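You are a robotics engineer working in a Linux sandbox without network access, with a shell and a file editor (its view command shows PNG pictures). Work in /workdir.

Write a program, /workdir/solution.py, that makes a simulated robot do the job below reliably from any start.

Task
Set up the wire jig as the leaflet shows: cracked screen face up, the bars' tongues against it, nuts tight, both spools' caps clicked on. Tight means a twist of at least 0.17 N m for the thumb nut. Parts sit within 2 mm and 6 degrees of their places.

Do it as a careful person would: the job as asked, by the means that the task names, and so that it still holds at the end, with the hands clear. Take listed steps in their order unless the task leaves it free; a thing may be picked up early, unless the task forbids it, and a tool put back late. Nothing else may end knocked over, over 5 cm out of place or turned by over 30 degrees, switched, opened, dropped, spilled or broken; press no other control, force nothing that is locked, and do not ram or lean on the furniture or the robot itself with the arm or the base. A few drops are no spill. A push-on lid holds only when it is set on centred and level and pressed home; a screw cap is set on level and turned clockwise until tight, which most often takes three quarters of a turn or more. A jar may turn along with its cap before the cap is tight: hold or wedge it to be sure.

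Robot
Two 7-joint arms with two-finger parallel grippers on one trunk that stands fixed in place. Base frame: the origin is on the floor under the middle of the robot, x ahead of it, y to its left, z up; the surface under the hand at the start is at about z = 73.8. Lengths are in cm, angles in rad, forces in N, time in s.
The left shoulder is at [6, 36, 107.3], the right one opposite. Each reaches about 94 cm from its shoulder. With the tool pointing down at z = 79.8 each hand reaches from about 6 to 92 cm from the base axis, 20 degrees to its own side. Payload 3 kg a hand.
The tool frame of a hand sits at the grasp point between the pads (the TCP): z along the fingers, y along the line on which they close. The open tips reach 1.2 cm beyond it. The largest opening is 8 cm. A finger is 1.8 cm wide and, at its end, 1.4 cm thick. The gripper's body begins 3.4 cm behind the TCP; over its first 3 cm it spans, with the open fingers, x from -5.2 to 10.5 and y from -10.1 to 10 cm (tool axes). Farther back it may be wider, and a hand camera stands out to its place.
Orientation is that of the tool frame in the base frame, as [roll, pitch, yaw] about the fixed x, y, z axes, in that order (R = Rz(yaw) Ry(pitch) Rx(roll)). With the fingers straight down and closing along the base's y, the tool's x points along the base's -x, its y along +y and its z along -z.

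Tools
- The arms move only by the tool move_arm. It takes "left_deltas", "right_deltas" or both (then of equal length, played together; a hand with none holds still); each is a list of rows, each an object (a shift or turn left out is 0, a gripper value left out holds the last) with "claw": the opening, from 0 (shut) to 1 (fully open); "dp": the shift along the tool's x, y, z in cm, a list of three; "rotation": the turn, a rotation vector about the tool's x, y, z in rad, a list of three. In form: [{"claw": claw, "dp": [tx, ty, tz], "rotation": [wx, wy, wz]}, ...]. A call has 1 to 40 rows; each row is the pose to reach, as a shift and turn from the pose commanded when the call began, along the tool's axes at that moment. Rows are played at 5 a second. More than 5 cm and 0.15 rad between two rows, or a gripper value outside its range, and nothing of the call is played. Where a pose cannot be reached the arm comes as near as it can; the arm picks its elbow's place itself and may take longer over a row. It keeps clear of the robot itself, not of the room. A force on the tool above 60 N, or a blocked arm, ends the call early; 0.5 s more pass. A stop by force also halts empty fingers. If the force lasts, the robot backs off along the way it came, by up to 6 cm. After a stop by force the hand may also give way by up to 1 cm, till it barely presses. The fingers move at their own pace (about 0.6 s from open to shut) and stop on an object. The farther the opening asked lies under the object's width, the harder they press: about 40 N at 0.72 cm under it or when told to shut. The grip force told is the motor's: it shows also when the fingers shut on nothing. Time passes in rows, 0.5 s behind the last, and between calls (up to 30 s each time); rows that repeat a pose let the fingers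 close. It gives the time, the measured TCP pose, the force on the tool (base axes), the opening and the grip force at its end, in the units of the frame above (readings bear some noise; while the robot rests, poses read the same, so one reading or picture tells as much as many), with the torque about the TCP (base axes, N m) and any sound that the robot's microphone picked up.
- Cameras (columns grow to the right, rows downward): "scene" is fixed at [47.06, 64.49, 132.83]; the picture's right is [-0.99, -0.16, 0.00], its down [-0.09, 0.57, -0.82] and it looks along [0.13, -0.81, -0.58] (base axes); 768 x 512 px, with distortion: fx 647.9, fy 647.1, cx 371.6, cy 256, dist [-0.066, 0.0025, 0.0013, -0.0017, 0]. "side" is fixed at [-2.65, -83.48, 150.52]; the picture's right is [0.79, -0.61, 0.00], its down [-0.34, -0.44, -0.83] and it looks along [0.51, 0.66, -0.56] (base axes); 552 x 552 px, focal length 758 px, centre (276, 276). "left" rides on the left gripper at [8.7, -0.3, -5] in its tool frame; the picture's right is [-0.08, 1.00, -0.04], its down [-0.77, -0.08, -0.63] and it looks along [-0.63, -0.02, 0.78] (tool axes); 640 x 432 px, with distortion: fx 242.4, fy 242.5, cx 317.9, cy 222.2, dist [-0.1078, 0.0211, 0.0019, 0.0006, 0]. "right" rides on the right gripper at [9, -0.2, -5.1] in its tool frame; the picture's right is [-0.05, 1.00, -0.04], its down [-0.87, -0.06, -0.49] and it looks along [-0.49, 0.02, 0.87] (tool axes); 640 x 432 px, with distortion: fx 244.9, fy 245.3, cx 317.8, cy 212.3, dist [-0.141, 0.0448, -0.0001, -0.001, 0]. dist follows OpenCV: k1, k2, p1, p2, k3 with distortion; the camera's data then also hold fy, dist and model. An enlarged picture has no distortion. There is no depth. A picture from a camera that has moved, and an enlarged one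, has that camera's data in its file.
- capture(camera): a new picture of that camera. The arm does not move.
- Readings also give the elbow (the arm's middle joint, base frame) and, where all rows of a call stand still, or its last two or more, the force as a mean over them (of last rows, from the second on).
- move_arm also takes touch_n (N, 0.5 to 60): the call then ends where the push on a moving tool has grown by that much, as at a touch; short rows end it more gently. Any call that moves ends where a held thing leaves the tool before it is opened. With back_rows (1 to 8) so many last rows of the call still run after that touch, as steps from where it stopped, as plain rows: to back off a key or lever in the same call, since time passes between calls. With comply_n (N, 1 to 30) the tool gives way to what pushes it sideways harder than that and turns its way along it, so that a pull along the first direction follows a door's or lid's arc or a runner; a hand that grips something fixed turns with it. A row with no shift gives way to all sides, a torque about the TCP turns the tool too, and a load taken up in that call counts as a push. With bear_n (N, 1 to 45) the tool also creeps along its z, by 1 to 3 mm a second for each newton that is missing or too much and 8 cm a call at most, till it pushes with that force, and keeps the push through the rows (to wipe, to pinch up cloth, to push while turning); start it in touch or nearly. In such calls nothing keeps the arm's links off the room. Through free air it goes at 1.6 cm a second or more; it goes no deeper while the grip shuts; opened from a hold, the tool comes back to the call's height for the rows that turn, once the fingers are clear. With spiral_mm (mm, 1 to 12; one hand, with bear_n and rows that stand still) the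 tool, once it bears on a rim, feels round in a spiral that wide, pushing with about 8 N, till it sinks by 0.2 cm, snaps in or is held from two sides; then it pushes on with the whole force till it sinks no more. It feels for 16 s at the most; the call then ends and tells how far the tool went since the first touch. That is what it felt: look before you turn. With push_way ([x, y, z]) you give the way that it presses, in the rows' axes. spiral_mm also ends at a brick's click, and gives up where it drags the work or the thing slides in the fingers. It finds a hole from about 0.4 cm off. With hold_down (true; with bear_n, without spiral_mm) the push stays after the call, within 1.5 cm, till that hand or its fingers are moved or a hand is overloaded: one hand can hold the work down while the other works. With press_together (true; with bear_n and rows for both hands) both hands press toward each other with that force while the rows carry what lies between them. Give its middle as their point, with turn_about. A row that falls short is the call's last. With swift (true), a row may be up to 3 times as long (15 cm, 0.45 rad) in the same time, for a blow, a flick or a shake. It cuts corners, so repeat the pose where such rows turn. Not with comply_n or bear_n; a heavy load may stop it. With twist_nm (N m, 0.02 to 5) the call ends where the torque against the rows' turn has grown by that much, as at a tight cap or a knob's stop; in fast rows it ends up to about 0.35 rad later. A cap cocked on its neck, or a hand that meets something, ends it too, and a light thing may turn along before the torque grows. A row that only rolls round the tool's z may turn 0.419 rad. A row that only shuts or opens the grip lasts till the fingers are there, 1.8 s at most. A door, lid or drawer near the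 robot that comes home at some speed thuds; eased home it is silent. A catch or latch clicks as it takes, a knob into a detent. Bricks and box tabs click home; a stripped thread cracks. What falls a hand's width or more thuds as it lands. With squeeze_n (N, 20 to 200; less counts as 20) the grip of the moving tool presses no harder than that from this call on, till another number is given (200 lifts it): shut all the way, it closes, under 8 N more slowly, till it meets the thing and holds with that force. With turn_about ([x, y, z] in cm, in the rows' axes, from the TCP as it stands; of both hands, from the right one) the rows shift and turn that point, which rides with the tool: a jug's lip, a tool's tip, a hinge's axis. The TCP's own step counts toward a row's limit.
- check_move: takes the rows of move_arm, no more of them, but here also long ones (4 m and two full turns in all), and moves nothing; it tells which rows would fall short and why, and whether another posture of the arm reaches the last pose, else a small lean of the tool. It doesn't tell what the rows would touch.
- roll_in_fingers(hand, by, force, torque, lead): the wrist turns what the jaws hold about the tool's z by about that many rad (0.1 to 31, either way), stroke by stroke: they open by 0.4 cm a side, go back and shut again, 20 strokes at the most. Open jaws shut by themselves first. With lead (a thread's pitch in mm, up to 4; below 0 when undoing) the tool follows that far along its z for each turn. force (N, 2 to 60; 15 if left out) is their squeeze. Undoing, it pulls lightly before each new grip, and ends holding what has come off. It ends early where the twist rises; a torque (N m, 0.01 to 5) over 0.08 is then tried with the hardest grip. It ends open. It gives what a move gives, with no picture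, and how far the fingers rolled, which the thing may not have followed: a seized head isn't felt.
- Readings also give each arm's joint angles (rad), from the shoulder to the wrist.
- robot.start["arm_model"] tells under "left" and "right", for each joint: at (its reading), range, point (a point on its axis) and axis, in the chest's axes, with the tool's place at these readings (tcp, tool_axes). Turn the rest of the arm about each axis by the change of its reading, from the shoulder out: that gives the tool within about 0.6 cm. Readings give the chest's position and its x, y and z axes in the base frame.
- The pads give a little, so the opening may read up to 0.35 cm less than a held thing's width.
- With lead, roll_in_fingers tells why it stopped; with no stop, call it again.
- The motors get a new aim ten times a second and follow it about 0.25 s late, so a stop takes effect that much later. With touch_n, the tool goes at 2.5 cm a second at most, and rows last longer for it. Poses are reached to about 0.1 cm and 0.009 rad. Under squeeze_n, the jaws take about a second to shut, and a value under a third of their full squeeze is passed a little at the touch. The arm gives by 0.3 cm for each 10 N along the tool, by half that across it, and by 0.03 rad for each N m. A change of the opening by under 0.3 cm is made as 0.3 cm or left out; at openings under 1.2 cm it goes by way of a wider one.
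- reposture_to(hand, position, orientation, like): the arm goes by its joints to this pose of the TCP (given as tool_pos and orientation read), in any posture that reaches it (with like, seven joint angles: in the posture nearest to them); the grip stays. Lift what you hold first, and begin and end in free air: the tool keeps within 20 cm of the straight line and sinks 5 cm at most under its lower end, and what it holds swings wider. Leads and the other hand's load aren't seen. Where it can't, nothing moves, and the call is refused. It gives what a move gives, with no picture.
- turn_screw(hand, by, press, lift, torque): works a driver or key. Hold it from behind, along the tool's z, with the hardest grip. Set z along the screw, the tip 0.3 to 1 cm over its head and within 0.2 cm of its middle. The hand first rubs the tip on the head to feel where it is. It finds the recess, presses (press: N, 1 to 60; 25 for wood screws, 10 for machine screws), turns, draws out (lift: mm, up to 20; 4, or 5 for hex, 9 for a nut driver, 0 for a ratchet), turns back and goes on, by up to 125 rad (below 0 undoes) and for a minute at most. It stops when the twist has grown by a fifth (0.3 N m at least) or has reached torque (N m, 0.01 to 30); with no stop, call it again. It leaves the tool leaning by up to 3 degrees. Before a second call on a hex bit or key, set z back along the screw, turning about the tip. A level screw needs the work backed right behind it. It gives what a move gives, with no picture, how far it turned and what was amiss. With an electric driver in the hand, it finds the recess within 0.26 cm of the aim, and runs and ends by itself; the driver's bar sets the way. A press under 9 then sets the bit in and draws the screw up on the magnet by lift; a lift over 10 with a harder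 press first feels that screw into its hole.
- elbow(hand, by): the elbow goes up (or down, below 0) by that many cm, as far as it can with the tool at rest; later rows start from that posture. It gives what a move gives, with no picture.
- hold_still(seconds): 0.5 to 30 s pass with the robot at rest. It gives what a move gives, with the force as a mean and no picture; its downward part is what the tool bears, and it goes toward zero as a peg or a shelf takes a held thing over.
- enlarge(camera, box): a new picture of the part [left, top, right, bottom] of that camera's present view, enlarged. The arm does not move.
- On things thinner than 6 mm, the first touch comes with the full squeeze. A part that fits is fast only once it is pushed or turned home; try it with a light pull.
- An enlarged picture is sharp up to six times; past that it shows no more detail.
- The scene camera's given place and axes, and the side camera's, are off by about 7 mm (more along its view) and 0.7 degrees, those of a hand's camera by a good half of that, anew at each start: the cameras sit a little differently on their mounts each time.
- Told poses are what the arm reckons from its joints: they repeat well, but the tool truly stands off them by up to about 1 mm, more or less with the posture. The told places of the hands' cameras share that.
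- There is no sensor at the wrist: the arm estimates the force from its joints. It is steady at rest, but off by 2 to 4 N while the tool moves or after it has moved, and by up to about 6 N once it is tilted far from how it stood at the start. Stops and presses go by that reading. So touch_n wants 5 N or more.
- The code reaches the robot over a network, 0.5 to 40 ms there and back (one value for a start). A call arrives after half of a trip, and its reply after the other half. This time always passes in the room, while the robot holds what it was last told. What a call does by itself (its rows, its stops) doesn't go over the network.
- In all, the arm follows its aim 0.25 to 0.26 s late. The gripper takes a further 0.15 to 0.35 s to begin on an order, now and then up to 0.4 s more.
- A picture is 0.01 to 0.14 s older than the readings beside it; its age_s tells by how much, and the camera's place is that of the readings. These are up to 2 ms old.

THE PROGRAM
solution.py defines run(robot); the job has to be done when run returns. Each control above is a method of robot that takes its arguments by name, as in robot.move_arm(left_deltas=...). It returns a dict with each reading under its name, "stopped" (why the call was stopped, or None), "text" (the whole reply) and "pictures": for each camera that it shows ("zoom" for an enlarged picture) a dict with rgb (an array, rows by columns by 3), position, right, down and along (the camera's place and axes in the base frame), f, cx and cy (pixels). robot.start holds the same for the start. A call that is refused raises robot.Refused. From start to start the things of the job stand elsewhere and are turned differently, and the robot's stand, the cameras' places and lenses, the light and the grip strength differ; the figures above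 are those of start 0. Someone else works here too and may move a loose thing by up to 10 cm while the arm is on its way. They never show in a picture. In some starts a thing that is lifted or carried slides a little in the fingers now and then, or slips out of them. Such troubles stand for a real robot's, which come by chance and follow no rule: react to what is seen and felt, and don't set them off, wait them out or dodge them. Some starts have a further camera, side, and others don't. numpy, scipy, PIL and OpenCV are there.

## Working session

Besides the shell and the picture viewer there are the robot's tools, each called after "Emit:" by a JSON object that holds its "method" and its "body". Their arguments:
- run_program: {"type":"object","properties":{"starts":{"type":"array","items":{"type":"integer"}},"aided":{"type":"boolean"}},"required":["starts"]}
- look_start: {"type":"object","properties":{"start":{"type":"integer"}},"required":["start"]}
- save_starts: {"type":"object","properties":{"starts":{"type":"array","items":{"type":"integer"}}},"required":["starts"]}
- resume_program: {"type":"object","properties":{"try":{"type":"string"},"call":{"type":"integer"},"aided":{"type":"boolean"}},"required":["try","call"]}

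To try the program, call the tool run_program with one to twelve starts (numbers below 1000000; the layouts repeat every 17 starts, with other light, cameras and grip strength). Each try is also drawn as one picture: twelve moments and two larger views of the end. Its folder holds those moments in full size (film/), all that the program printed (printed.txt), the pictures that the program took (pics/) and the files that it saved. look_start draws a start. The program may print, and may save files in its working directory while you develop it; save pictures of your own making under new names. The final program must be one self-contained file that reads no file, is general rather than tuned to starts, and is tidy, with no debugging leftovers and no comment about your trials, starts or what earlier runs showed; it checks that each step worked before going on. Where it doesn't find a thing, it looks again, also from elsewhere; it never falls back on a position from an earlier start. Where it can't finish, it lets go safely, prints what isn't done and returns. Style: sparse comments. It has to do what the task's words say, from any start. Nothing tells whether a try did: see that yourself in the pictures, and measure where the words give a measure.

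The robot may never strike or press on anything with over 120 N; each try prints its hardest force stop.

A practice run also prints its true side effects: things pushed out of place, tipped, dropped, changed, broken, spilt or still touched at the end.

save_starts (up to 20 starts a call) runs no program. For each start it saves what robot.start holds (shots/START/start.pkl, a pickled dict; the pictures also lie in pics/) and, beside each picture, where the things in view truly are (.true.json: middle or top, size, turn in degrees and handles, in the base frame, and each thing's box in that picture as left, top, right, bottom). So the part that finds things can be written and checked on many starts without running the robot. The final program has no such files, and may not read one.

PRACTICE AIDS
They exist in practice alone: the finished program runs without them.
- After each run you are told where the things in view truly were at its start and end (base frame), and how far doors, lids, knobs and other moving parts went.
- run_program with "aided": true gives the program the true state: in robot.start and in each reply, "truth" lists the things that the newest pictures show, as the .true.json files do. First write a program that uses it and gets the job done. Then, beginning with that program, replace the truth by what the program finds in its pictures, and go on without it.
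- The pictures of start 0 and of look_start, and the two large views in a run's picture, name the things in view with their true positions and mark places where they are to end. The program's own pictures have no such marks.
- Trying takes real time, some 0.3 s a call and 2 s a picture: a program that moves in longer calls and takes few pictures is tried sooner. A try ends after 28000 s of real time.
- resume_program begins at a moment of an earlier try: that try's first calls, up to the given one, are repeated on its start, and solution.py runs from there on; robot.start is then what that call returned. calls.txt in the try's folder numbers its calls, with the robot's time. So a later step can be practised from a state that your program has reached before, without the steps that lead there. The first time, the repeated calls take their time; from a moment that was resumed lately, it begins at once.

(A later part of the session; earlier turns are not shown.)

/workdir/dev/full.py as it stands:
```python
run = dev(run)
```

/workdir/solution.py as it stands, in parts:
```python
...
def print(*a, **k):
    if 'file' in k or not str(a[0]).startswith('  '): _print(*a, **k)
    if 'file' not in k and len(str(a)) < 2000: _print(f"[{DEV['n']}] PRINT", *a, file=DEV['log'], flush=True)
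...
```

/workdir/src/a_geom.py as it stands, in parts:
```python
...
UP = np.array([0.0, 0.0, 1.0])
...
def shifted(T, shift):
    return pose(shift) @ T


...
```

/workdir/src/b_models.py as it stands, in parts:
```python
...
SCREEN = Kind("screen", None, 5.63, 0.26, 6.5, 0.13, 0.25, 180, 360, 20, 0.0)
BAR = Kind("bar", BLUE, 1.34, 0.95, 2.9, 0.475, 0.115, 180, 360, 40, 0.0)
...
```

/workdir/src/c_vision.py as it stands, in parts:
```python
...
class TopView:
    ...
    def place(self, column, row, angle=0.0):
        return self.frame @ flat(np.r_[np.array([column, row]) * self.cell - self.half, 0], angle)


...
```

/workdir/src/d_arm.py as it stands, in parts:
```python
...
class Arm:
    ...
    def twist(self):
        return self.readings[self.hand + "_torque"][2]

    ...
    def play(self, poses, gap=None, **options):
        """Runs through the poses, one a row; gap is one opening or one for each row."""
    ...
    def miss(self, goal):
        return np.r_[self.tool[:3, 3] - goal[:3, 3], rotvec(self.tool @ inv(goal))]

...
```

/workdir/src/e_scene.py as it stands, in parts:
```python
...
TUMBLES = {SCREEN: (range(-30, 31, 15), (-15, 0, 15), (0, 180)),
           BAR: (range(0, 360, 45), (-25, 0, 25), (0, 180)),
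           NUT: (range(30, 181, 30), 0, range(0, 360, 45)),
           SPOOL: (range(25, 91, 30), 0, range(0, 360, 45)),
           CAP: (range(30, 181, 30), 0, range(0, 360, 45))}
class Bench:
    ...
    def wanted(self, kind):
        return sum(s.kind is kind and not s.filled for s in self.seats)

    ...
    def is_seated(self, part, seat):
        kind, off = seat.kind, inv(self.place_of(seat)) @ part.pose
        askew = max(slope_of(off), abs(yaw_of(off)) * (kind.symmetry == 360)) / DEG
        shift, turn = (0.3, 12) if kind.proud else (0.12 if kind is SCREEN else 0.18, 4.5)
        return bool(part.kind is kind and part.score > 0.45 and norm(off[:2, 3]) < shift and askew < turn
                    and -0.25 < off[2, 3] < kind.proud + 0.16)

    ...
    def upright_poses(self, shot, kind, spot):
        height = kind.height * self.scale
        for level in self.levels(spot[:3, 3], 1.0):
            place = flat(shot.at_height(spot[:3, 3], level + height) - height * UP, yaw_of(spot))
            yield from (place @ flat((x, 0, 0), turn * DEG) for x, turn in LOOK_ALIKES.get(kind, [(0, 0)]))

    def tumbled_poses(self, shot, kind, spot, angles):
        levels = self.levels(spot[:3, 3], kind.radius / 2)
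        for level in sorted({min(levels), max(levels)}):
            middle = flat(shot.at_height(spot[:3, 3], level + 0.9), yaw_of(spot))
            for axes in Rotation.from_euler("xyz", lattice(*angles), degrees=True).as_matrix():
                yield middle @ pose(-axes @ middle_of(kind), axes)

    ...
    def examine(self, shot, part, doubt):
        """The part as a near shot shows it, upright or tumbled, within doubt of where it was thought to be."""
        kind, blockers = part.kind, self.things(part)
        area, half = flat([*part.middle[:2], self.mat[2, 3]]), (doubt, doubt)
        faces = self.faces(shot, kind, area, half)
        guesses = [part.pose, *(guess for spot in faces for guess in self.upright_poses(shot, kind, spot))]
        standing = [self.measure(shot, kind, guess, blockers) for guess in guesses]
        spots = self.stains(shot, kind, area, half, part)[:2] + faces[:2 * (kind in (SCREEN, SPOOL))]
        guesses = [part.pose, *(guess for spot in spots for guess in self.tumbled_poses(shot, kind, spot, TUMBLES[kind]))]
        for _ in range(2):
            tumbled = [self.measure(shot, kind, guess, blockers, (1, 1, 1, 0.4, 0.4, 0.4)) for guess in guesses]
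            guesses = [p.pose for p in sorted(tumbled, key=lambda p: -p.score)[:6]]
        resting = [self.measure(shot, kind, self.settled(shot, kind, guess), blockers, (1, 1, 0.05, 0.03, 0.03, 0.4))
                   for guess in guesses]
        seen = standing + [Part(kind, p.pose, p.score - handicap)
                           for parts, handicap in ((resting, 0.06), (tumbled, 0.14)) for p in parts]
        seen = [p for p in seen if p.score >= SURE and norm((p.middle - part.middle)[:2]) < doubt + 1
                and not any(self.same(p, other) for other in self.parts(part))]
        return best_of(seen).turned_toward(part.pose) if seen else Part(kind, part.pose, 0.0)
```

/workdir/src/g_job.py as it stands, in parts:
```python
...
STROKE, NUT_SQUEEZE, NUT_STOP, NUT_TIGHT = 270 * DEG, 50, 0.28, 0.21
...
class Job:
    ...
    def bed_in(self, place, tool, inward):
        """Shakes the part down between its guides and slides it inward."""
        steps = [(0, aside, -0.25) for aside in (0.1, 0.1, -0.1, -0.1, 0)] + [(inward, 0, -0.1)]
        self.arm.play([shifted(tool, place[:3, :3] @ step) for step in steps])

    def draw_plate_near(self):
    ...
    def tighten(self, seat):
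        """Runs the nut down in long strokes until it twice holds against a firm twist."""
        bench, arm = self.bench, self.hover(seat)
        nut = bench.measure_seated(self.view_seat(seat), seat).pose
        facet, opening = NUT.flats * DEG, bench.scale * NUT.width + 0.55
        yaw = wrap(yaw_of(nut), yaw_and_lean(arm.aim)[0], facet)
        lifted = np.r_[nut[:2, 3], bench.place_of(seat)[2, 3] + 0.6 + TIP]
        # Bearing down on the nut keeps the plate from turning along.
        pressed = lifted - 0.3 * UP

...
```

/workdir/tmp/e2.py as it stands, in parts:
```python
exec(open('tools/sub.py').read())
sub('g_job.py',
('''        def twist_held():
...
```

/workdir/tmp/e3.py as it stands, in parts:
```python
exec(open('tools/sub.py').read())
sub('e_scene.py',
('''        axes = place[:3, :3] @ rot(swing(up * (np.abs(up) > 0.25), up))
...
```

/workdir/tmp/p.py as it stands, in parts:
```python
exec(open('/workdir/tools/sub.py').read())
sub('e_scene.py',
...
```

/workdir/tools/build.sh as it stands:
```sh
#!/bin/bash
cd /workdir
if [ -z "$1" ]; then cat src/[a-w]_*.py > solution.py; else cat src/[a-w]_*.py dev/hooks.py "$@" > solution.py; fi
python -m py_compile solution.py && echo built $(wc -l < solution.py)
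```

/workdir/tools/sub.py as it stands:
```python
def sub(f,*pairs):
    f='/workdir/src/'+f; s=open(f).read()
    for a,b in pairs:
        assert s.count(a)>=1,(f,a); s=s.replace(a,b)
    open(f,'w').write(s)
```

```bash
cd /workdir && mkdir -p old/v5 && cp src/*.py old/v5/ && cat tools/sub.py && python - <<'E'
exec(open('/workdir/tools/sub.py').read())
sub('e_scene.py',
 ("shift, turn = (0.3, 12) if kind.proud else (0.12 if kind is SCREEN else 0.18, 4.5)",
  "shift, turn = (0.3, 12) if kind.proud else (0.12 if kind is SCREEN and self.wanted(BAR) else 0.18, 4.5)"),
 ("        guesses = [part.pose, *(guess for spot in spots for guess in self.tumbled_poses(shot, kind, spot, TUMBLES[kind]))]",
  "        guesses = [part.pose, *(T for spot in spots for T in self.tumbled_poses(shot, kind, spot, TUMBLES[kind]))]"),
 ("        guesses = [part.pose, *(guess for spot in faces for guess in self.upright_poses(shot, kind, spot))]",
  "        guesses = [part.pose, *(T for spot in faces for T in self.upright_poses(shot, kind, spot))]"))
sub('g_job.py',
 ('''        """Shakes the part down between its guides and slides it inward."""
        steps = [(0, aside, -0.25) for aside in (0.1, 0.1, -0.1, -0.1, 0)] + [(inward, 0, -0.1)]
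        self.arm.play([shifted(tool, place[:3, :3] @ step) for step in steps])
''','''        """Shakes the part down between its guides, then slides it inward or else centres it along them."""
        arm, along = self.arm, place[:3, 0]
        steps = [(0, aside, -0.25) for aside in (0.1, 0.1, -0.1, -0.1, 0)] + [(inward, 0, -0.1)]
        arm.play([shifted(tool, place[:3, :3] @ step) for step in steps])
        for _ in range(0 if inward else 2):
            off = arm.miss(tool)[:3] @ along
            if abs(off) > 0.06:
                arm.play([shifted(arm.aim, lift * UP - off * along) for lift in (0.15, 0.15, 0)])
'''),
 ('"""Runs the nut down in long strokes until it twice holds against a firm twist."""',
  '"""Runs the nut down in long strokes until it twice withstands a slow twist of more than NUT_TIGHT."""'))
E
for f in src/*.py; do echo "$f: head=$(head -3 $f | cat -A | cut -c1-30 | tr '\n' '|') tail=$(tail -2 $f | cat -A | cut -c1-30| tr '\n' '|')"; done; python -m pyflakes --version; python -m pycodestyle --version
```

```text
def sub(f,*pairs):
    f='/workdir/src/'+f; s=open(f).read()
    for a,b in pairs:
        assert s.count(a)>=1,(f,a); s=s.replace(a,b)
    open(f,'w').write(s)
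src/a_geom.py: head="""Sets up the wire jig: scree|$|Lengths are in cm. A pose is a| tail=$|$|
src/b_models.py: head=# ----------------------------|# Sizes are nominal; the commo|# The plate's frame lies on it| tail=$|$|
src/c_vision.py: head=# ----------------------------|$|GAMMA = 2.2$| tail=    grey = np.median(np.hstack|    return grey / grey.mean()$|
src/d_arm.py: head=# ----------------------------|$|TIP, FINGER_HALF, FINGER_THICK| tail=$|$|
src/e_scene.py: head=$|$|# ----------------------------| tail=                and not any(se|        return best_of(seen).t|
src/f_plan.py: head=$|$|# ----------------------------| tail=                break$|        return [arm.within_rea|
src/g_job.py: head=$|$|# ----------------------------| tail=    job.withdraw()$|    print("Not done: " + ", ".|
python3.13: No module named pyflakes
python3.13: No module named pycodestyle
```

```bash
cd /workdir && python - <<'E'
import glob
for i,f in enumerate(sorted(glob.glob('src/[a-w]_*.py'))):
    s=open(f).read().strip('\n')+'\n'
    open(f,'w').write(('\n\n' if i else '')+s)
E
tools/build.sh && cat > tools/lint.py <<'E'
import ast,re,collections
s=open('/workdir/solution.py').read(); t=ast.parse(s)
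for i,l in enumerate(s.split('\n'),1):
    if len(l)>120 or l!=l.rstrip(): print('long/trailing',i,len(l))
if '\n\n\n\n' in s: print('too many blanks')
words=collections.Counter(re.findall(r'[A-Za-z_]\w*',s))
loads=collections.Counter()
for n in ast.walk(t):
    if isinstance(n,ast.Name) and isinstance(n.ctx,ast.Load): loads[n.id]+=1
    if isinstance(n,ast.Attribute) and isinstance(n.ctx,ast.Load): loads[n.attr]+=1
for n in ast.walk(t):
    if isinstance(n,(ast.FunctionDef,ast.ClassDef)) and not loads[n.name] and not n.name.startswith('__'): print('unused def',n.name)
    if isinstance(n,ast.Name) and isinstance(n.ctx,ast.Store) and not loads[n.id] and n.id!='_': print('unused name',n.id,n.lineno)
    if isinstance(n,ast.Attribute) and isinstance(n.ctx,ast.Store) and not loads[n.attr]: print('unused attr',n.attr,n.lineno)
    if isinstance(n,ast.alias) and not loads[n.asname or n.name]: print('unused import',n.name)
    if isinstance(n,ast.FunctionDef):
        used={m.id for m in ast.walk(n) if isinstance(m,ast.Name) and isinstance(m.ctx,ast.Load)}
        for a in n.args.args:
            if a.arg not in used and a.arg!='self': print('unused arg',n.name,a.arg)
        for m in ast.walk(n):
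            if isinstance(m,ast.Name) and isinstance(m.ctx,ast.Store) and m.id not in used and m.id!='_': print('unused local',n.name,m.id)
E
python tools/lint.py; grep -n "#" solution.py | cut -c1-150
```

```text
built 1585
22:# ---------------------------------------------------------------- geometry
164:# ---------------------------------------------------------------- the things
165:# Sizes are nominal; the common scale of the kit is measured at each start.
166:# The plate's frame lies on its top face, x to the robot's right, y away from it.
222:# waist: height at which it is gripped; bite: how far the fingertips go below that; flats: turn between grips;
223:# symmetry: turn that looks alike; proud: how high it may stand over its seat before it is fastened.
284:# ---------------------------------------------------------------- vision
533:# ---------------------------------------------------------------- the arms
744:# ---------------------------------------------------------------- what is known of the bench
746:# Shifts and turns under which an upright part looks much the same from above.
750:# Rolls, pitches and yaws from which the fit of a tumbled part is begun.
821:    # ---- the plate and its seats
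872:    # ---- loose parts
988:# ---------------------------------------------------------------- choosing grips and ways
994:# pose: the tool in the part's frame; play: by how much the fingers may close farther as the part turns to them.
1008:    # A part on its side cannot be tipped upright when held by its faces, only moved out of a tight spot.
1065:    # ---- with an empty hand
1089:    # ---- with a part
1166:# ---------------------------------------------------------------- the job
1182:    # ---- getting about
1201:    # ---- finding the plate
1268:    # ---- finding the parts
1333:    # ---- handling
1453:    # ---- fastening
1462:        # Bearing down on the nut keeps the plate from turning along.
1510:    # ---- the steps
```

```bash
cd /workdir && cp solution.py old/clean_v6.py && tools/build.sh dev/full.py
```

```text
built 1680
```

Emit:
{"method": "run_program", "body": {"starts": [3400,3401,3402,3403,3404,3405,3406,3407,3408,3409,3410,3411]}}

```text
start 3400: the program ran to its end; ended at 1028 s after 589 calls; force stops 0; side effects: none; picture: runs/031_start3400/film.png
truly, at the start (base frame, cm): cracked screen middle [54.0, 0.6, 75.2], turned -33.0 degrees; clamp bar middle [82.3, 12.9, 74.7], turned -179.0 degrees; clamp bar middle [73.7, 13.2, 74.9], turned 36.0 degrees; clamp bar middle [65.0, 20.2, 74.9], turned -156.0 degrees; clamp bar middle [60.6, 19.9, 74.9], turned -107.0 degrees; wire spool middle [57.9, -15.6, 75.0], turned -37.0 degrees; wire spool middle [53.9, -25.8, 75.0], turned 82.0 degrees; thumb nut middle [73.9, -21.7, 75.1], turned -139.0 degrees; thumb nut middle [69.4, -28.1, 75.1], turned -37.0 degrees; thumb nut middle [61.3, -22.5, 75.1], turned -10.0 degrees; thumb nut middle [60.6, -30.1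, 75.1], turned -59.0 degrees; spindle cap middle [48.4, -20.6, 75.2], turned -31.0 degrees; spindle cap middle [45.2, -25.0, 75.2], turned 158.0 degrees; jig board middle [63.2, -1.4, 74.4], turned -99.0 degrees; wire jig plate middle [69.2, -2.4, 76.4], turned -99.0 degrees; spray cap middle [63.7, -52.3, 75.2], turned 26.0 degrees
truly, at the end (base frame, cm): cracked screen middle [69.4, -2.3, 76.3], turned -9.0 degrees; clamp bar middle [65.8, -10.2, 76.2], turned -100.0 degrees; clamp bar middle [73.0, 5.6, 76.2], turned 81.0 degrees; clamp bar middle [68.5, 6.3, 76.2], turned 81.0 degrees; clamp bar middle [70.3, -11.1, 76.2], turned -99.0 degrees; wire spool middle [75.4, -3.3, 76.7], turned -67.0 degrees; wire spool middle [63.5, -1.4, 76.7], turned 29.0 degrees; thumb nut middle [70.1, -11.6, 77.4], turned -113.0 degrees; thumb nut middle [68.6, 6.9, 77.4], turned -81.0 degrees; thumb nut middle [73.1, 6.1, 77.4], turned -25.0 degrees; thumb nut middle [65.7, -10.9, 77.4], turned 6.0 degrees; spindle cap middle [63.4, -1.4, 78.1], turned -29.0 degrees; spindle cap middle [75.4, -3.4, 78.1], turned 179.0 degrees; spray cap middle [63.7, -52.3, 75.2], turned 26.0 degrees; spray bottle middle [70.3, -59.0, 78.9], turned -64.0 degrees
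The wire jig is set up.

start 3401: the program ran to its end; ended at 1373 s after 813 calls; force stops 0; side effects: none; picture: runs/031_start3401/film.png
truly, at the start (base frame, cm): cracked screen middle [60.7, 2.0, 76.1], turned 2.0 degrees; clamp bar middle [86.7, 13.0, 75.7], turned -51.0 degrees; clamp bar middle [78.7, 20.5, 75.7], turned 171.0 degrees; clamp bar middle [72.8, 18.2, 75.7], turned 98.0 degrees; clamp bar middle [70.5, 24.9, 75.7], turned -99.0 degrees; wire spool middle [63.1, -14.4, 75.9], turned 167.0 degrees; wire spool middle [58.3, -20.4, 75.9], turned 27.0 degrees; thumb nut middle [81.0, -16.8, 75.9], turned 80.0 degrees; thumb nut middle [79.7, -21.7, 75.9], turned 16.0 degrees; thumb nut middle [72.9, -15.7, 75.9], turned 32.0 degrees; thumb nut middle [71.7, -24.1, 75.9], turned 68.0 degrees; spindle cap middle [60.0, -6.6, 76.0], turned -154.0 degrees; spindle cap middle [58.5, -16.0, 76.0], turned 35.0 degrees; spray bottle middle [61.6, 45.5, 79.8], turned -174.0 degrees; spray cap middle [70.4, -50.1, 76.1], turned 53.0 degrees; jig board middle [70.0, 0.9, 75.3], turned -99.0 degrees
truly, at the end (base frame, cm): cracked screen middle [74.9, -0.1, 77.1], turned -9.0 degrees; clamp bar middle [71.3, -8.0, 77.1], turned -99.0 degrees; clamp bar middle [74.0, 8.6, 77.1], turned 81.0 degrees; clamp bar middle [78.5, 8.0, 77.1], turned 81.0 degrees; clamp bar middle [75.8, -8.8, 77.1], turned -99.0 degrees; wire spool middle [80.9, -1.1, 77.5], turned -57.0 degrees; wire spool middle [68.9, 0.8, 77.5], turned 86.0 degrees; thumb nut middle [71.2, -8.6, 78.3], turned -165.0 degrees; thumb nut middle [74.0, 9.2, 78.3], turned 76.0 degrees; thumb nut middle [78.5, 8.5, 78.3], turned -120.0 degrees; thumb nut middle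 [75.7, -9.3, 78.3], turned -127.0 degrees; spindle cap middle [80.9, -1.0, 79.0], turned 167.0 degrees; spindle cap middle [68.8, 0.9, 79.0], turned 50.0 degrees; spray bottle middle [61.6, 45.5, 79.8], turned -174.0 degrees; spray cap middle [70.4, -50.1, 76.1], turned 53.0 degrees
Trouble: the fingers met something on their way down
Trouble: the right arm did not get through (stopped in row 5 (right hand): the held thing left the tool; the commanded pose is now the measured one)
The wire jig is set up.

start 3402: the program ran to its end; ended at 1070 s after 606 calls; force stops 0; side effects: none; picture: runs/031_start3402/film.png
truly, at the start (base frame, cm): cracked screen middle [46.9, 10.6, 75.6], turned -166.0 degrees; clamp bar middle [64.2, 31.0, 75.2], turned -33.0 degrees; clamp bar middle [61.7, 28.4, 75.2], turned -10.0 degrees; clamp bar middle [55.2, 26.2, 75.2], turned -6.0 degrees; clamp bar middle [50.6, 27.7, 75.2], turned -106.0 degrees; wire spool middle [53.7, -7.5, 75.4], turned 104.0 degrees; wire spool middle [51.0, -18.3, 75.4], turned 61.0 degrees; thumb nut middle [66.4, -5.6, 75.4], turned 41.0 degrees; thumb nut middle [66.4, -14.5, 75.4], turned 178.0 degrees; thumb nut middle [61.5, -4.9, 75.4], turned -45.0 degrees; thumb nut middle [60.3, -10.3, 75.4], turned 75.0 degrees; spindle cap middle [43.2, 0.1, 75.5], turned 112.0 degrees; spindle cap middle [51.0, -13.1, 75.5], turned -117.0 degrees; spray can middle [58.0, -32.6, 85.9], turned 137.0 degrees; round brush middle [79.4, 29.6, 78.7], turned 3.0 degrees; wire jig plate middle [62.7, 10.9, 76.8], turned -88.0 degrees
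truly, at the end (base frame, cm): cracked screen middle [62.8, 10.8, 76.7], turned 2.0 degrees; clamp bar middle [60.8, 2.1, 76.6], turned -88.0 degrees; clamp bar middle [65.4, 2.4, 76.6], turned -88.0 degrees; clamp bar middle [64.8, 19.5, 76.6], turned 92.0 degrees; clamp bar middle [60.2, 19.3, 76.6], turned 92.0 degrees; wire spool middle [56.6, 10.6, 77.1], turned 177.0 degrees; wire spool middle [68.9, 11.0, 77.1], turned 124.0 degrees; thumb nut middle [60.1, 19.9, 77.8], turned 124.0 degrees; thumb nut middle [60.8, 1.6, 77.8], turned -124.0 degrees; thumb nut middle [65.4, 1.8, 77.8], turned -26.0 degrees; thumb nut middle [64.7, 20.1, 77.8], turned 120.0 degrees; spindle cap middle [68.9, 11.1, 78.6], turned 143.0 degrees; spindle cap middle [56.6, 10.6, 78.6], turned -100.0 degrees; spray can middle [58.0, -32.6, 85.9], turned 137.0 degrees; spray bottle middle [71.7, -43.6, 79.1], turned -105.0 degrees; spray cap middle [68.5, -39.5, 75.5], turned 110.0 degrees
The wire jig is set up.

start 3403: the program ran to its end; ended at 1030 s after 578 calls; force stops 0; side effects: none; picture: runs/031_start3403/film.png
truly, at the start (base frame, cm): cracked screen middle [48.9, 10.5, 76.0], turned 166.0 degrees; clamp bar middle [72.6, 34.4, 75.6], turned 161.0 degrees; clamp bar middle [64.5, 26.2, 75.6], turned 93.0 degrees; clamp bar middle [60.3, 26.6, 75.6], turned 56.0 degrees; clamp bar middle [49.8, 22.5, 75.6], turned -17.0 degrees; wire spool middle [52.2, -4.0, 75.8], turned -23.0 degrees; wire spool middle [54.1, -11.9, 75.8], turned 79.0 degrees; thumb nut middle [65.1, -4.5, 75.8], turned 41.0 degrees; thumb nut middle [69.4, -10.7, 75.8], turned -50.0 degrees; thumb nut middle [59.7, -6.3, 75.8], turned -122.0 degrees; thumb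 nut middle [62.4, -17.2, 75.8], turned 24.0 degrees; spindle cap middle [43.6, -0.9, 75.9], turned 30.0 degrees; spindle cap middle [40.3, -14.1, 75.3], turned -99.0 degrees; spray bottle middle [53.4, -33.0, 79.5], turned 157.0 degrees; spray cap middle [64.8, -38.5, 76.0], turned 40.0 degrees; swab tube middle [76.1, -36.8, 79.3], turned -132.0 degrees
truly, at the end (base frame, cm): cracked screen middle [63.3, 10.1, 77.0], turned -2.0 degrees; clamp bar middle [65.9, 18.0, 76.9], turned 88.0 degrees; clamp bar middle [60.9, 2.1, 76.9], turned -92.0 degrees; clamp bar middle [61.6, 18.2, 76.9], turned 89.0 degrees; clamp bar middle [65.2, 1.9, 76.9], turned -93.0 degrees; wire spool middle [69.2, 9.9, 77.4], turned 36.0 degrees; wire spool middle [57.6, 10.3, 77.4], turned 152.0 degrees; thumb nut middle [61.5, 18.8, 78.0], turned 11.0 degrees; thumb nut middle [65.2, 1.4, 78.0], turned -73.0 degrees; thumb nut middle [65.8, 18.6, 78.0], turned 150.0 degrees; thumb nut middle [60.9, 1.6, 78.0], turned 18.0 degrees; spindle cap middle [69.1, 9.9, 78.7], turned 60.0 degrees; spindle cap middle [57.6, 10.3, 78.7], turned -8.0 degrees; spray bottle middle [53.4, -33.0, 79.5], turned 157.0 degrees; spray cap middle [64.8, -38.5, 76.0], turned 40.0 degrees
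The wire jig is set up.

start 3404: the program ran to its end; ended at 1055 s after 593 calls; force stops 0; side effects: none; picture: runs/031_start3404/film.png
truly, at the start (base frame, cm): cracked screen middle [56.9, -4.7, 76.1], turned -157.0 degrees; clamp bar middle [79.7, 8.5, 75.7], turned -47.0 degrees; clamp bar middle [73.0, 11.4, 75.7], turned -7.0 degrees; clamp bar middle [68.4, 10.3, 75.7], turned 78.0 degrees; clamp bar middle [60.9, 11.5, 75.7], turned -54.0 degrees; wire spool middle [58.7, -15.2, 75.9], turned 143.0 degrees; wire spool middle [59.8, -27.8, 75.9], turned 94.0 degrees; thumb nut middle [76.5, -24.2, 75.9], turned -138.0 degrees; thumb nut middle [75.5, -32.8, 75.9], turned 147.0 degrees; thumb nut middle [65.8, -20.6, 75.9], turned -151.0 degrees; thumb nut middle [64.7, -30.9, 75.9], turned 16.0 degrees; spindle cap middle [50.2, -10.9, 76.0], turned -143.0 degrees; spindle cap middle [50.2, -21.3, 76.0], turned 71.0 degrees; jig board middle [66.5, -6.4, 75.3], turned -98.0 degrees; spray cap middle [69.5, -56.8, 76.1], turned 45.0 degrees; wire jig plate middle [72.5, -7.2, 77.2], turned -98.0 degrees
truly, at the end (base frame, cm): cracked screen middle [72.5, -7.4, 77.2], turned -8.0 degrees; clamp bar middle [69.2, -15.4, 77.1], turned -98.0 degrees; clamp bar middle [75.9, 0.6, 77.1], turned 82.0 degrees; clamp bar middle [71.4, 1.3, 77.1], turned 82.0 degrees; clamp bar middle [73.6, -16.1, 77.1], turned -99.0 degrees; wire spool middle [66.6, -6.6, 77.5], turned -157.0 degrees; wire spool middle [78.6, -8.2, 77.5], turned 63.0 degrees; thumb nut middle [76.0, 1.2, 78.3], turned -107.0 degrees; thumb nut middle [71.6, 1.9, 78.3], turned 108.0 degrees; thumb nut middle [73.5, -16.6, 78.3], turned -166.0 degrees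; thumb nut middle [69.1, -16.0, 78.3], turned -25.0 degrees; spindle cap middle [66.5, -6.5, 79.0], turned -134.0 degrees; spindle cap middle [78.6, -8.2, 79.0], turned 71.0 degrees; spray cap middle [69.5, -56.8, 76.1], turned 45.0 degrees; spray can middle [75.0, 33.3, 86.5], turned 170.0 degrees
The wire jig is set up.

start 3405: the program ran to its end; ended at 1328 s after 751 calls; force stops 1, the hardest at 60 N; side effects: none; picture: runs/031_start3405/film.png
truly, at the start (base frame, cm): cracked screen middle [47.4, -8.8, 75.4], turned 165.0 degrees; clamp bar middle [75.5, 5.3, 75.0], turned 23.0 degrees; clamp bar middle [66.1, 7.3, 75.1], turned -8.0 degrees; clamp bar middle [60.7, 9.7, 75.1], turned 82.0 degrees; clamp bar middle [53.5, 4.8, 75.1], turned 165.0 degrees; wire spool middle [49.0, -23.3, 75.2], turned -151.0 degrees; wire spool middle [45.5, -36.3, 75.2], turned 16.0 degrees; thumb nut middle [61.5, -25.4, 75.3], turned -115.0 degrees; thumb nut middle [58.8, -31.2, 75.3], turned -162.0 degrees; thumb nut middle [56.6, -25.7, 75.3], turned 55.0 degrees; thumb nut middle [56.1, -37.5, 75.3], turned -120.0 degrees; spindle cap middle [39.3, -24.6, 75.4], turned 77.0 degrees; spindle cap middle [35.2, -34.4, 74.8], turned 87.0 degrees; spray cap middle [55.2, -61.5, 75.3], turned 95.0 degrees; wire jig plate middle [62.4, -11.3, 76.5], turned -101.0 degrees; jig board middle [56.5, -10.1, 74.6], turned -101.0 degrees
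truly, at the end (base frame, cm): cracked screen middle [62.5, -11.4, 76.5], turned -11.0 degrees; clamp bar middle [58.6, -19.1, 76.4], turned -101.0 degrees; clamp bar middle [63.0, -20.0, 76.4], turned -102.0 degrees; clamp bar middle [66.4, -3.7, 76.4], turned 79.0 degrees; clamp bar middle [62.0, -2.8, 76.4], turned 78.0 degrees; wire spool middle [68.4, -12.5, 76.9], turned 179.0 degrees; wire spool middle [56.7, -10.1, 76.9], turned 110.0 degrees; thumb nut middle [62.9, -20.5, 77.6], turned 124.0 degrees; thumb nut middle [62.1, -2.2, 77.6], turned 27.0 degrees; thumb nut middle [66.5, -3.1, 77.6], turned -64.0 degrees; thumb nut middle [58.6, -19.6, 77.6], turned -163.0 degrees; spindle cap middle [68.4, -12.5, 78.3], turned 84.0 degrees; spindle cap middle [56.6, -10.2, 78.3], turned -179.0 degrees; spray cap middle [55.2, -61.5, 75.3], turned 95.0 degrees
Trouble: the right arm did not get through (stopped in row 4 (right hand): the held thing left the tool; the commanded pose is now the measured one)
Trouble: the right arm did not get through (stopped in row 4 (right hand): the held thing left the tool; the commanded pose is now the measured one)
The wire jig is set up.

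start 3406: the program ran to its end; ended at 1151 s after 649 calls; force stops 0; side effects: none; picture: runs/031_start3406/film.png
truly, at the start (base frame, cm): cracked screen middle [62.1, 10.7, 75.9], turned 158.0 degrees; clamp bar middle [80.1, 30.3, 75.5], turned 154.0 degrees; clamp bar middle [75.2, 30.4, 75.5], turned 120.0 degrees; clamp bar middle [72.1, 29.3, 75.5], turned -70.0 degrees; clamp bar middle [65.0, 30.1, 75.5], turned 172.0 degrees; wire spool middle [69.5, -7.1, 75.7], turned -113.0 degrees; wire spool middle [67.4, -15.3, 75.7], turned -62.0 degrees; thumb nut middle [80.7, -4.1, 75.7], turned -156.0 degrees; thumb nut middle [83.4, -10.3, 75.7], turned 49.0 degrees; thumb nut middle [74.3, -6.2, 75.7], turned -75.0 degrees; thumb nut middle [73.9, -16.1, 75.7], turned -5.0 degrees; spindle cap middle [65.2, -2.1, 75.8], turned 20.0 degrees; spindle cap middle [58.3, -15.9, 75.8], turned -118.0 degrees; spray can middle [58.4, -33.0, 86.2], turned -138.0 degrees; jig board middle [71.5, 10.2, 75.1], turned -90.0 degrees; wire jig plate middle [77.7, 10.2, 77.0], turned -90.0 degrees
truly, at the end (base frame, cm): cracked screen middle [73.8, 10.4, 77.0], turned 2.0 degrees; clamp bar middle [75.8, 19.2, 76.9], turned 92.0 degrees; clamp bar middle [71.7, 1.8, 76.9], turned -89.0 degrees; clamp bar middle [76.3, 1.9, 76.9], turned -88.0 degrees; clamp bar middle [71.2, 19.0, 76.9], turned 92.0 degrees; wire spool middle [80.0, 10.6, 77.4], turned -51.0 degrees; wire spool middle [67.6, 10.3, 77.4], turned -91.0 degrees; thumb nut middle [71.7, 1.2, 78.1], turned 167.0 degrees; thumb nut middle [76.3, 1.4, 78.1], turned 60.0 degrees; thumb nut middle [75.8, 19.8, 78.1], turned -168.0 degrees; thumb nut middle [71.2, 19.6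, 78.1], turned 71.0 degrees; spindle cap middle [67.5, 10.3, 78.8], turned 39.0 degrees; spindle cap middle [80.0, 10.7, 79.0], turned -86.0 degrees; spray can middle [58.4, -33.0, 86.2], turned -138.0 degrees
Trouble: the nut is no longer where it lay
The wire jig is set up.

start 3407: the program ran to its end; ended at 1145 s after 618 calls; force stops 0; side effects: none; picture: runs/031_start3407/film.png
truly, at the start (base frame, cm): cracked screen middle [59.9, -8.0, 76.0], turned 168.0 degrees; clamp bar middle [87.5, 8.3, 75.7], turned 97.0 degrees; clamp bar middle [79.0, 9.6, 75.7], turned -172.0 degrees; clamp bar middle [72.9, 10.1, 75.7], turned -106.0 degrees; clamp bar middle [64.5, 4.1, 75.7], turned -136.0 degrees; wire spool middle [58.8, -19.5, 75.8], turned -94.0 degrees; wire spool middle [62.0, -34.9, 75.8], turned -99.0 degrees; thumb nut middle [78.6, -30.4, 75.9], turned -28.0 degrees; thumb nut middle [74.3, -31.5, 75.9], turned -118.0 degrees; thumb nut middle [71.5, -25.1, 75.9], turned 32.0 degrees; thumb nut middle [70.5, -35.5, 75.9], turned 12.0 degrees; spindle cap middle [51.4, -28.4, 76.0], turned 170.0 degrees; spindle cap middle [51.4, -34.3, 76.0], turned 54.0 degrees; jig board middle [69.3, -9.4, 75.3], turned -100.0 degrees; wire jig plate middle [75.2, -10.4, 77.2], turned -100.0 degrees; cotton bud pot middle [51.7, -56.2, 79.4], turned -17.0 degrees
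truly, at the end (base frame, cm): cracked screen middle [72.7, -9.9, 77.1], turned -10.0 degrees; clamp bar middle [69.2, -17.6, 77.0], turned -100.0 degrees; clamp bar middle [76.2, -2.3, 77.0], turned 80.0 degrees; clamp bar middle [72.0, -1.5, 77.0], turned 80.0 degrees; clamp bar middle [73.5, -18.4, 77.0], turned -100.0 degrees; wire spool middle [78.5, -10.9, 77.5], turned -139.0 degrees; wire spool middle [66.9, -9.0, 77.5], turned -108.0 degrees; thumb nut middle [69.0, -18.2, 78.2], turned -122.0 degrees; thumb nut middle [72.0, -0.9, 78.2], turned 140.0 degrees; thumb nut middle [73.4, -19.0, 78.2], turned -11.0 degrees; thumb nut middle [76.3, -1.7, 78.2], turned -40.0 degrees; spindle cap middle [78.5, -11.0, 78.9], turned -175.0 degrees; spindle cap middle [66.9, -9.0, 78.9], turned -163.0 degrees; cotton bud pot middle [51.7, -56.2, 79.4], turned -17.0 degrees
The wire jig is set up.

start 3408: the program ran to its end; ended at 1003 s after 579 calls; force stops 0; side effects: none; picture: runs/031_start3408/film.png
truly, at the start (base frame, cm): cracked screen middle [59.0, 1.6, 76.2], turned 19.0 degrees; clamp bar middle [77.0, 19.9, 75.9], turned 126.0 degrees; clamp bar middle [71.6, 23.0, 75.9], turned 161.0 degrees; clamp bar middle [69.0, 18.9, 75.9], turned -40.0 degrees; clamp bar middle [61.8, 22.1, 75.9], turned -16.0 degrees; wire spool middle [66.1, -14.6, 76.0], turned -60.0 degrees; wire spool middle [70.1, -23.7, 76.0], turned -91.0 degrees; thumb nut middle [78.6, -12.2, 76.1], turned -8.0 degrees; thumb nut middle [80.1, -22.3, 76.1], turned -171.0 degrees; thumb nut middle [71.3, -14.7, 76.1], turned 162.0 degrees; thumb nut middle [74.1, -26.4, 76.1], turned -129.0 degrees; spindle cap middle [59.9, -8.3, 76.2], turned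 118.0 degrees; spindle cap middle [55.4, -25.0, 76.2], turned 104.0 degrees; cotton bud pot middle [67.5, -45.6, 79.5], turned 125.0 degrees; jig board middle [68.3, 1.7, 75.4], turned -88.0 degrees; wire jig plate middle [74.4, 1.9, 77.4], turned -88.0 degrees
truly, at the end (base frame, cm): cracked screen middle [74.5, 1.9, 77.3], turned 2.0 degrees; clamp bar middle [76.5, 10.4, 77.2], turned 92.0 degrees; clamp bar middle [71.9, 10.2, 77.2], turned 92.0 degrees; clamp bar middle [77.0, -6.4, 77.2], turned -88.0 degrees; clamp bar middle [72.5, -6.6, 77.2], turned -88.0 degrees; wire spool middle [80.6, 2.1, 77.7], turned 18.0 degrees; wire spool middle [68.4, 1.7, 77.7], turned -104.0 degrees; thumb nut middle [77.1, -7.0, 78.4], turned -31.0 degrees; thumb nut middle [71.9, 10.9, 78.4], turned 115.0 degrees; thumb nut middle [76.4, 11.0, 78.4], turned 99.0 degrees; thumb nut middle [72.5, -7.2, 78.4], turned -77.0 degrees; spindle cap middle [80.6, 2.1, 79.2], turned 148.0 degrees; spindle cap middle [68.4, 1.7, 79.2], turned 143.0 degrees; cotton bud pot middle [67.5, -45.6, 79.5], turned 125.0 degrees
The wire jig is set up.

start 3409: the program ran to its end; ended at 1063 s after 592 calls; force stops 0; side effects: none; picture: runs/031_start3409/film.png
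truly, at the start (base frame, cm): cracked screen middle [63.0, 2.1, 74.6], turned -8.0 degrees; clamp bar middle [82.6, 20.3, 74.3], turned -75.0 degrees; clamp bar middle [78.1, 16.2, 74.3], turned -22.0 degrees; clamp bar middle [69.8, 16.4, 74.3], turned 14.0 degrees; clamp bar middle [69.1, 22.3, 74.3], turned 101.0 degrees; wire spool middle [64.9, -13.1, 74.4], turned -85.0 degrees; wire spool middle [63.8, -21.8, 74.4], turned -175.0 degrees; thumb nut middle [78.0, -14.6, 74.4], turned 33.0 degrees; thumb nut middle [81.7, -19.1, 74.4], turned -153.0 degrees; thumb nut middle [71.0, -15.6, 74.4], turned -170.0 degrees; thumb nut middle [72.8, -26.4, 74.4], turned 147.0 degrees; spindle cap middle [60.4, -11.5, 74.5], turned 70.0 degrees; spindle cap middle [60.9, -25.0, 74.5], turned -80.0 degrees; spray can middle [62.1, -46.8, 85.0], turned 155.0 degrees; solvent bottle middle [77.1, -39.6, 80.4], turned 62.0 degrees; jig board middle [71.6, 1.0, 73.8], turned -97.0 degrees
truly, at the end (base frame, cm): cracked screen middle [75.4, 0.1, 75.6], turned -10.0 degrees; clamp bar middle [71.8, -7.4, 75.6], turned -100.0 degrees; clamp bar middle [76.1, -8.2, 75.6], turned -100.0 degrees; clamp bar middle [74.6, 8.5, 75.6], turned 80.0 degrees; clamp bar middle [78.9, 7.7, 75.6], turned 80.0 degrees; wire spool middle [81.1, -0.9, 76.0], turned 17.0 degrees; wire spool middle [69.6, 1.1, 76.0], turned 137.0 degrees; thumb nut middle [74.7, 9.0, 76.7], turned -74.0 degrees; thumb nut middle [71.7, -8.0, 76.7], turned 86.0 degrees; thumb nut middle [79.0, 8.3, 76.7], turned 81.0 degrees; thumb nut middle [75.9, -8.7, 76.7], turned 112.0 degrees; spindle cap middle [81.1, -0.9, 77.4], turned 15.0 degrees; spindle cap middle [69.6, 1.2, 77.4], turned -44.0 degrees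; spray can middle [62.1, -46.8, 85.0], turned 155.0 degrees
The wire jig is set up.

start 3410: the program ran to its end; ended at 1079 s after 621 calls; force stops 0; side effects: none; picture: runs/031_start3410/film.png
truly, at the start (base frame, cm): cracked screen middle [52.4, -5.3, 76.0], turned -7.0 degrees; clamp bar middle [76.6, 12.3, 75.6], turned -105.0 degrees; clamp bar middle [70.6, 11.6, 75.6], turned -90.0 degrees; clamp bar middle [61.7, 11.6, 75.6], turned -161.0 degrees; clamp bar middle [61.8, 7.1, 75.6], turned 177.0 degrees; wire spool middle [57.8, -21.7, 75.8], turned -46.0 degrees; wire spool middle [55.8, -31.6, 75.8], turned 67.0 degrees; thumb nut middle [74.2, -22.4, 75.8], turned -16.0 degrees; thumb nut middle [70.9, -35.8, 75.8], turned 134.0 degrees; thumb nut middle [63.6, -27.8, 75.8], turned -118.0 degrees; thumb nut middle [62.6, -32.6, 75.8], turned 140.0 degrees; spindle cap middle [51.9, -21.5, 75.9], turned -4.0 degrees; spindle cap middle [46.5, -26.4, 75.9], turned 36.0 degrees; spray bottle middle [56.0, -48.4, 79.1], turned 106.0 degrees; spray cap middle [66.7, -56.6, 75.8], turned 61.0 degrees; swab tube middle [77.3, -53.3, 79.3], turned -85.0 degrees
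truly, at the end (base frame, cm): cracked screen middle [68.1, -7.1, 77.0], turned -6.0 degrees; clamp bar middle [66.7, 1.5, 77.0], turned 84.0 degrees; clamp bar middle [69.5, -15.6, 77.0], turned -96.0 degrees; clamp bar middle [71.1, 1.0, 77.0], turned 84.0 degrees; clamp bar middle [65.1, -15.2, 77.0], turned -96.0 degrees; wire spool middle [74.1, -7.7, 77.4], turned -81.0 degrees; wire spool middle [62.1, -6.5, 77.4], turned 46.0 degrees; thumb nut middle [71.2, 1.6, 78.2], turned -124.0 degrees; thumb nut middle [65.0, -15.8, 78.2], turned 96.0 degrees; thumb nut middle [66.7, 2.0, 78.2], turned 87.0 degrees; thumb nut middle [69.4, -16.3, 78.2], turned 65.0 degrees; spindle cap middle [74.1, -7.7, 78.9], turned -1.0 degrees; spindle cap middle [62.1, -6.5, 78.9], turned 51.0 degrees; spray bottle middle [56.0, -48.4, 79.1], turned 106.0 degrees; spray cap middle [66.7, -56.6, 75.8], turned 61.0 degrees
The wire jig is set up.

start 3411: the program ran to its end; ended at 1035 s after 606 calls; force stops 0; side effects: none; picture: runs/031_start3411/film.png
truly, at the start (base frame, cm): cracked screen middle [50.2, 19.5, 75.8], turned -6.0 degrees; clamp bar middle [70.6, 41.0, 75.5], turned 8.0 degrees; clamp bar middle [67.9, 39.5, 75.5], turned 126.0 degrees; clamp bar middle [58.0, 36.1, 75.5], turned -108.0 degrees; clamp bar middle [49.9, 39.8, 75.5], turned 165.0 degrees; wire spool middle [56.1, 3.5, 75.6], turned 144.0 degrees; wire spool middle [60.5, -3.4, 75.6], turned 100.0 degrees; thumb nut middle [73.9, 5.9, 75.7], turned 21.0 degrees; thumb nut middle [74.9, -2.2, 75.7], turned -38.0 degrees; thumb nut middle [66.3, 1.5, 75.7], turned -25.0 degrees; thumb nut middle [69.4, -3.0, 75.7], turned -66.0 degrees; spindle cap middle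 [48.0, 3.5, 75.8], turned -87.0 degrees; spindle cap middle [52.2, -5.7, 75.8], turned -108.0 degrees; cotton bud pot middle [59.9, -27.5, 79.1], turned 88.0 degrees; jig board middle [59.6, 20.3, 75.0], turned -83.0 degrees; wire jig plate middle [65.6, 21.0, 77.0], turned -83.0 degrees
truly, at the end (base frame, cm): cracked screen middle [65.9, 20.9, 76.9], turned 7.0 degrees; clamp bar middle [69.1, 12.8, 76.8], turned -83.0 degrees; clamp bar middle [64.7, 12.3, 76.8], turned -83.0 degrees; clamp bar middle [62.6, 28.9, 76.8], turned 97.0 degrees; clamp bar middle [67.1, 29.5, 76.8], turned 97.0 degrees; wire spool middle [71.8, 21.6, 77.3], turned -163.0 degrees; wire spool middle [59.9, 20.1, 77.3], turned -178.0 degrees; thumb nut middle [69.2, 12.2, 78.0], turned -27.0 degrees; thumb nut middle [64.7, 11.7, 78.0], turned -123.0 degrees; thumb nut middle [62.5, 29.5, 78.0], turned -13.0 degrees; thumb nut middle [66.9, 30.1, 78.0], turned -93.0 degrees; spindle cap middle [59.8, 20.1, 78.7], turned -73.0 degrees; spindle cap middle [71.8, 21.6, 78.7], turned -80.0 degrees; spray can middle [67.1, 62.1, 86.2], turned 138.0 degrees; cotton bud pot middle [59.9, -27.5, 79.1], turned 88.0 degrees
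Trouble: the bar is no longer where it lay
The wire jig is set up.
```

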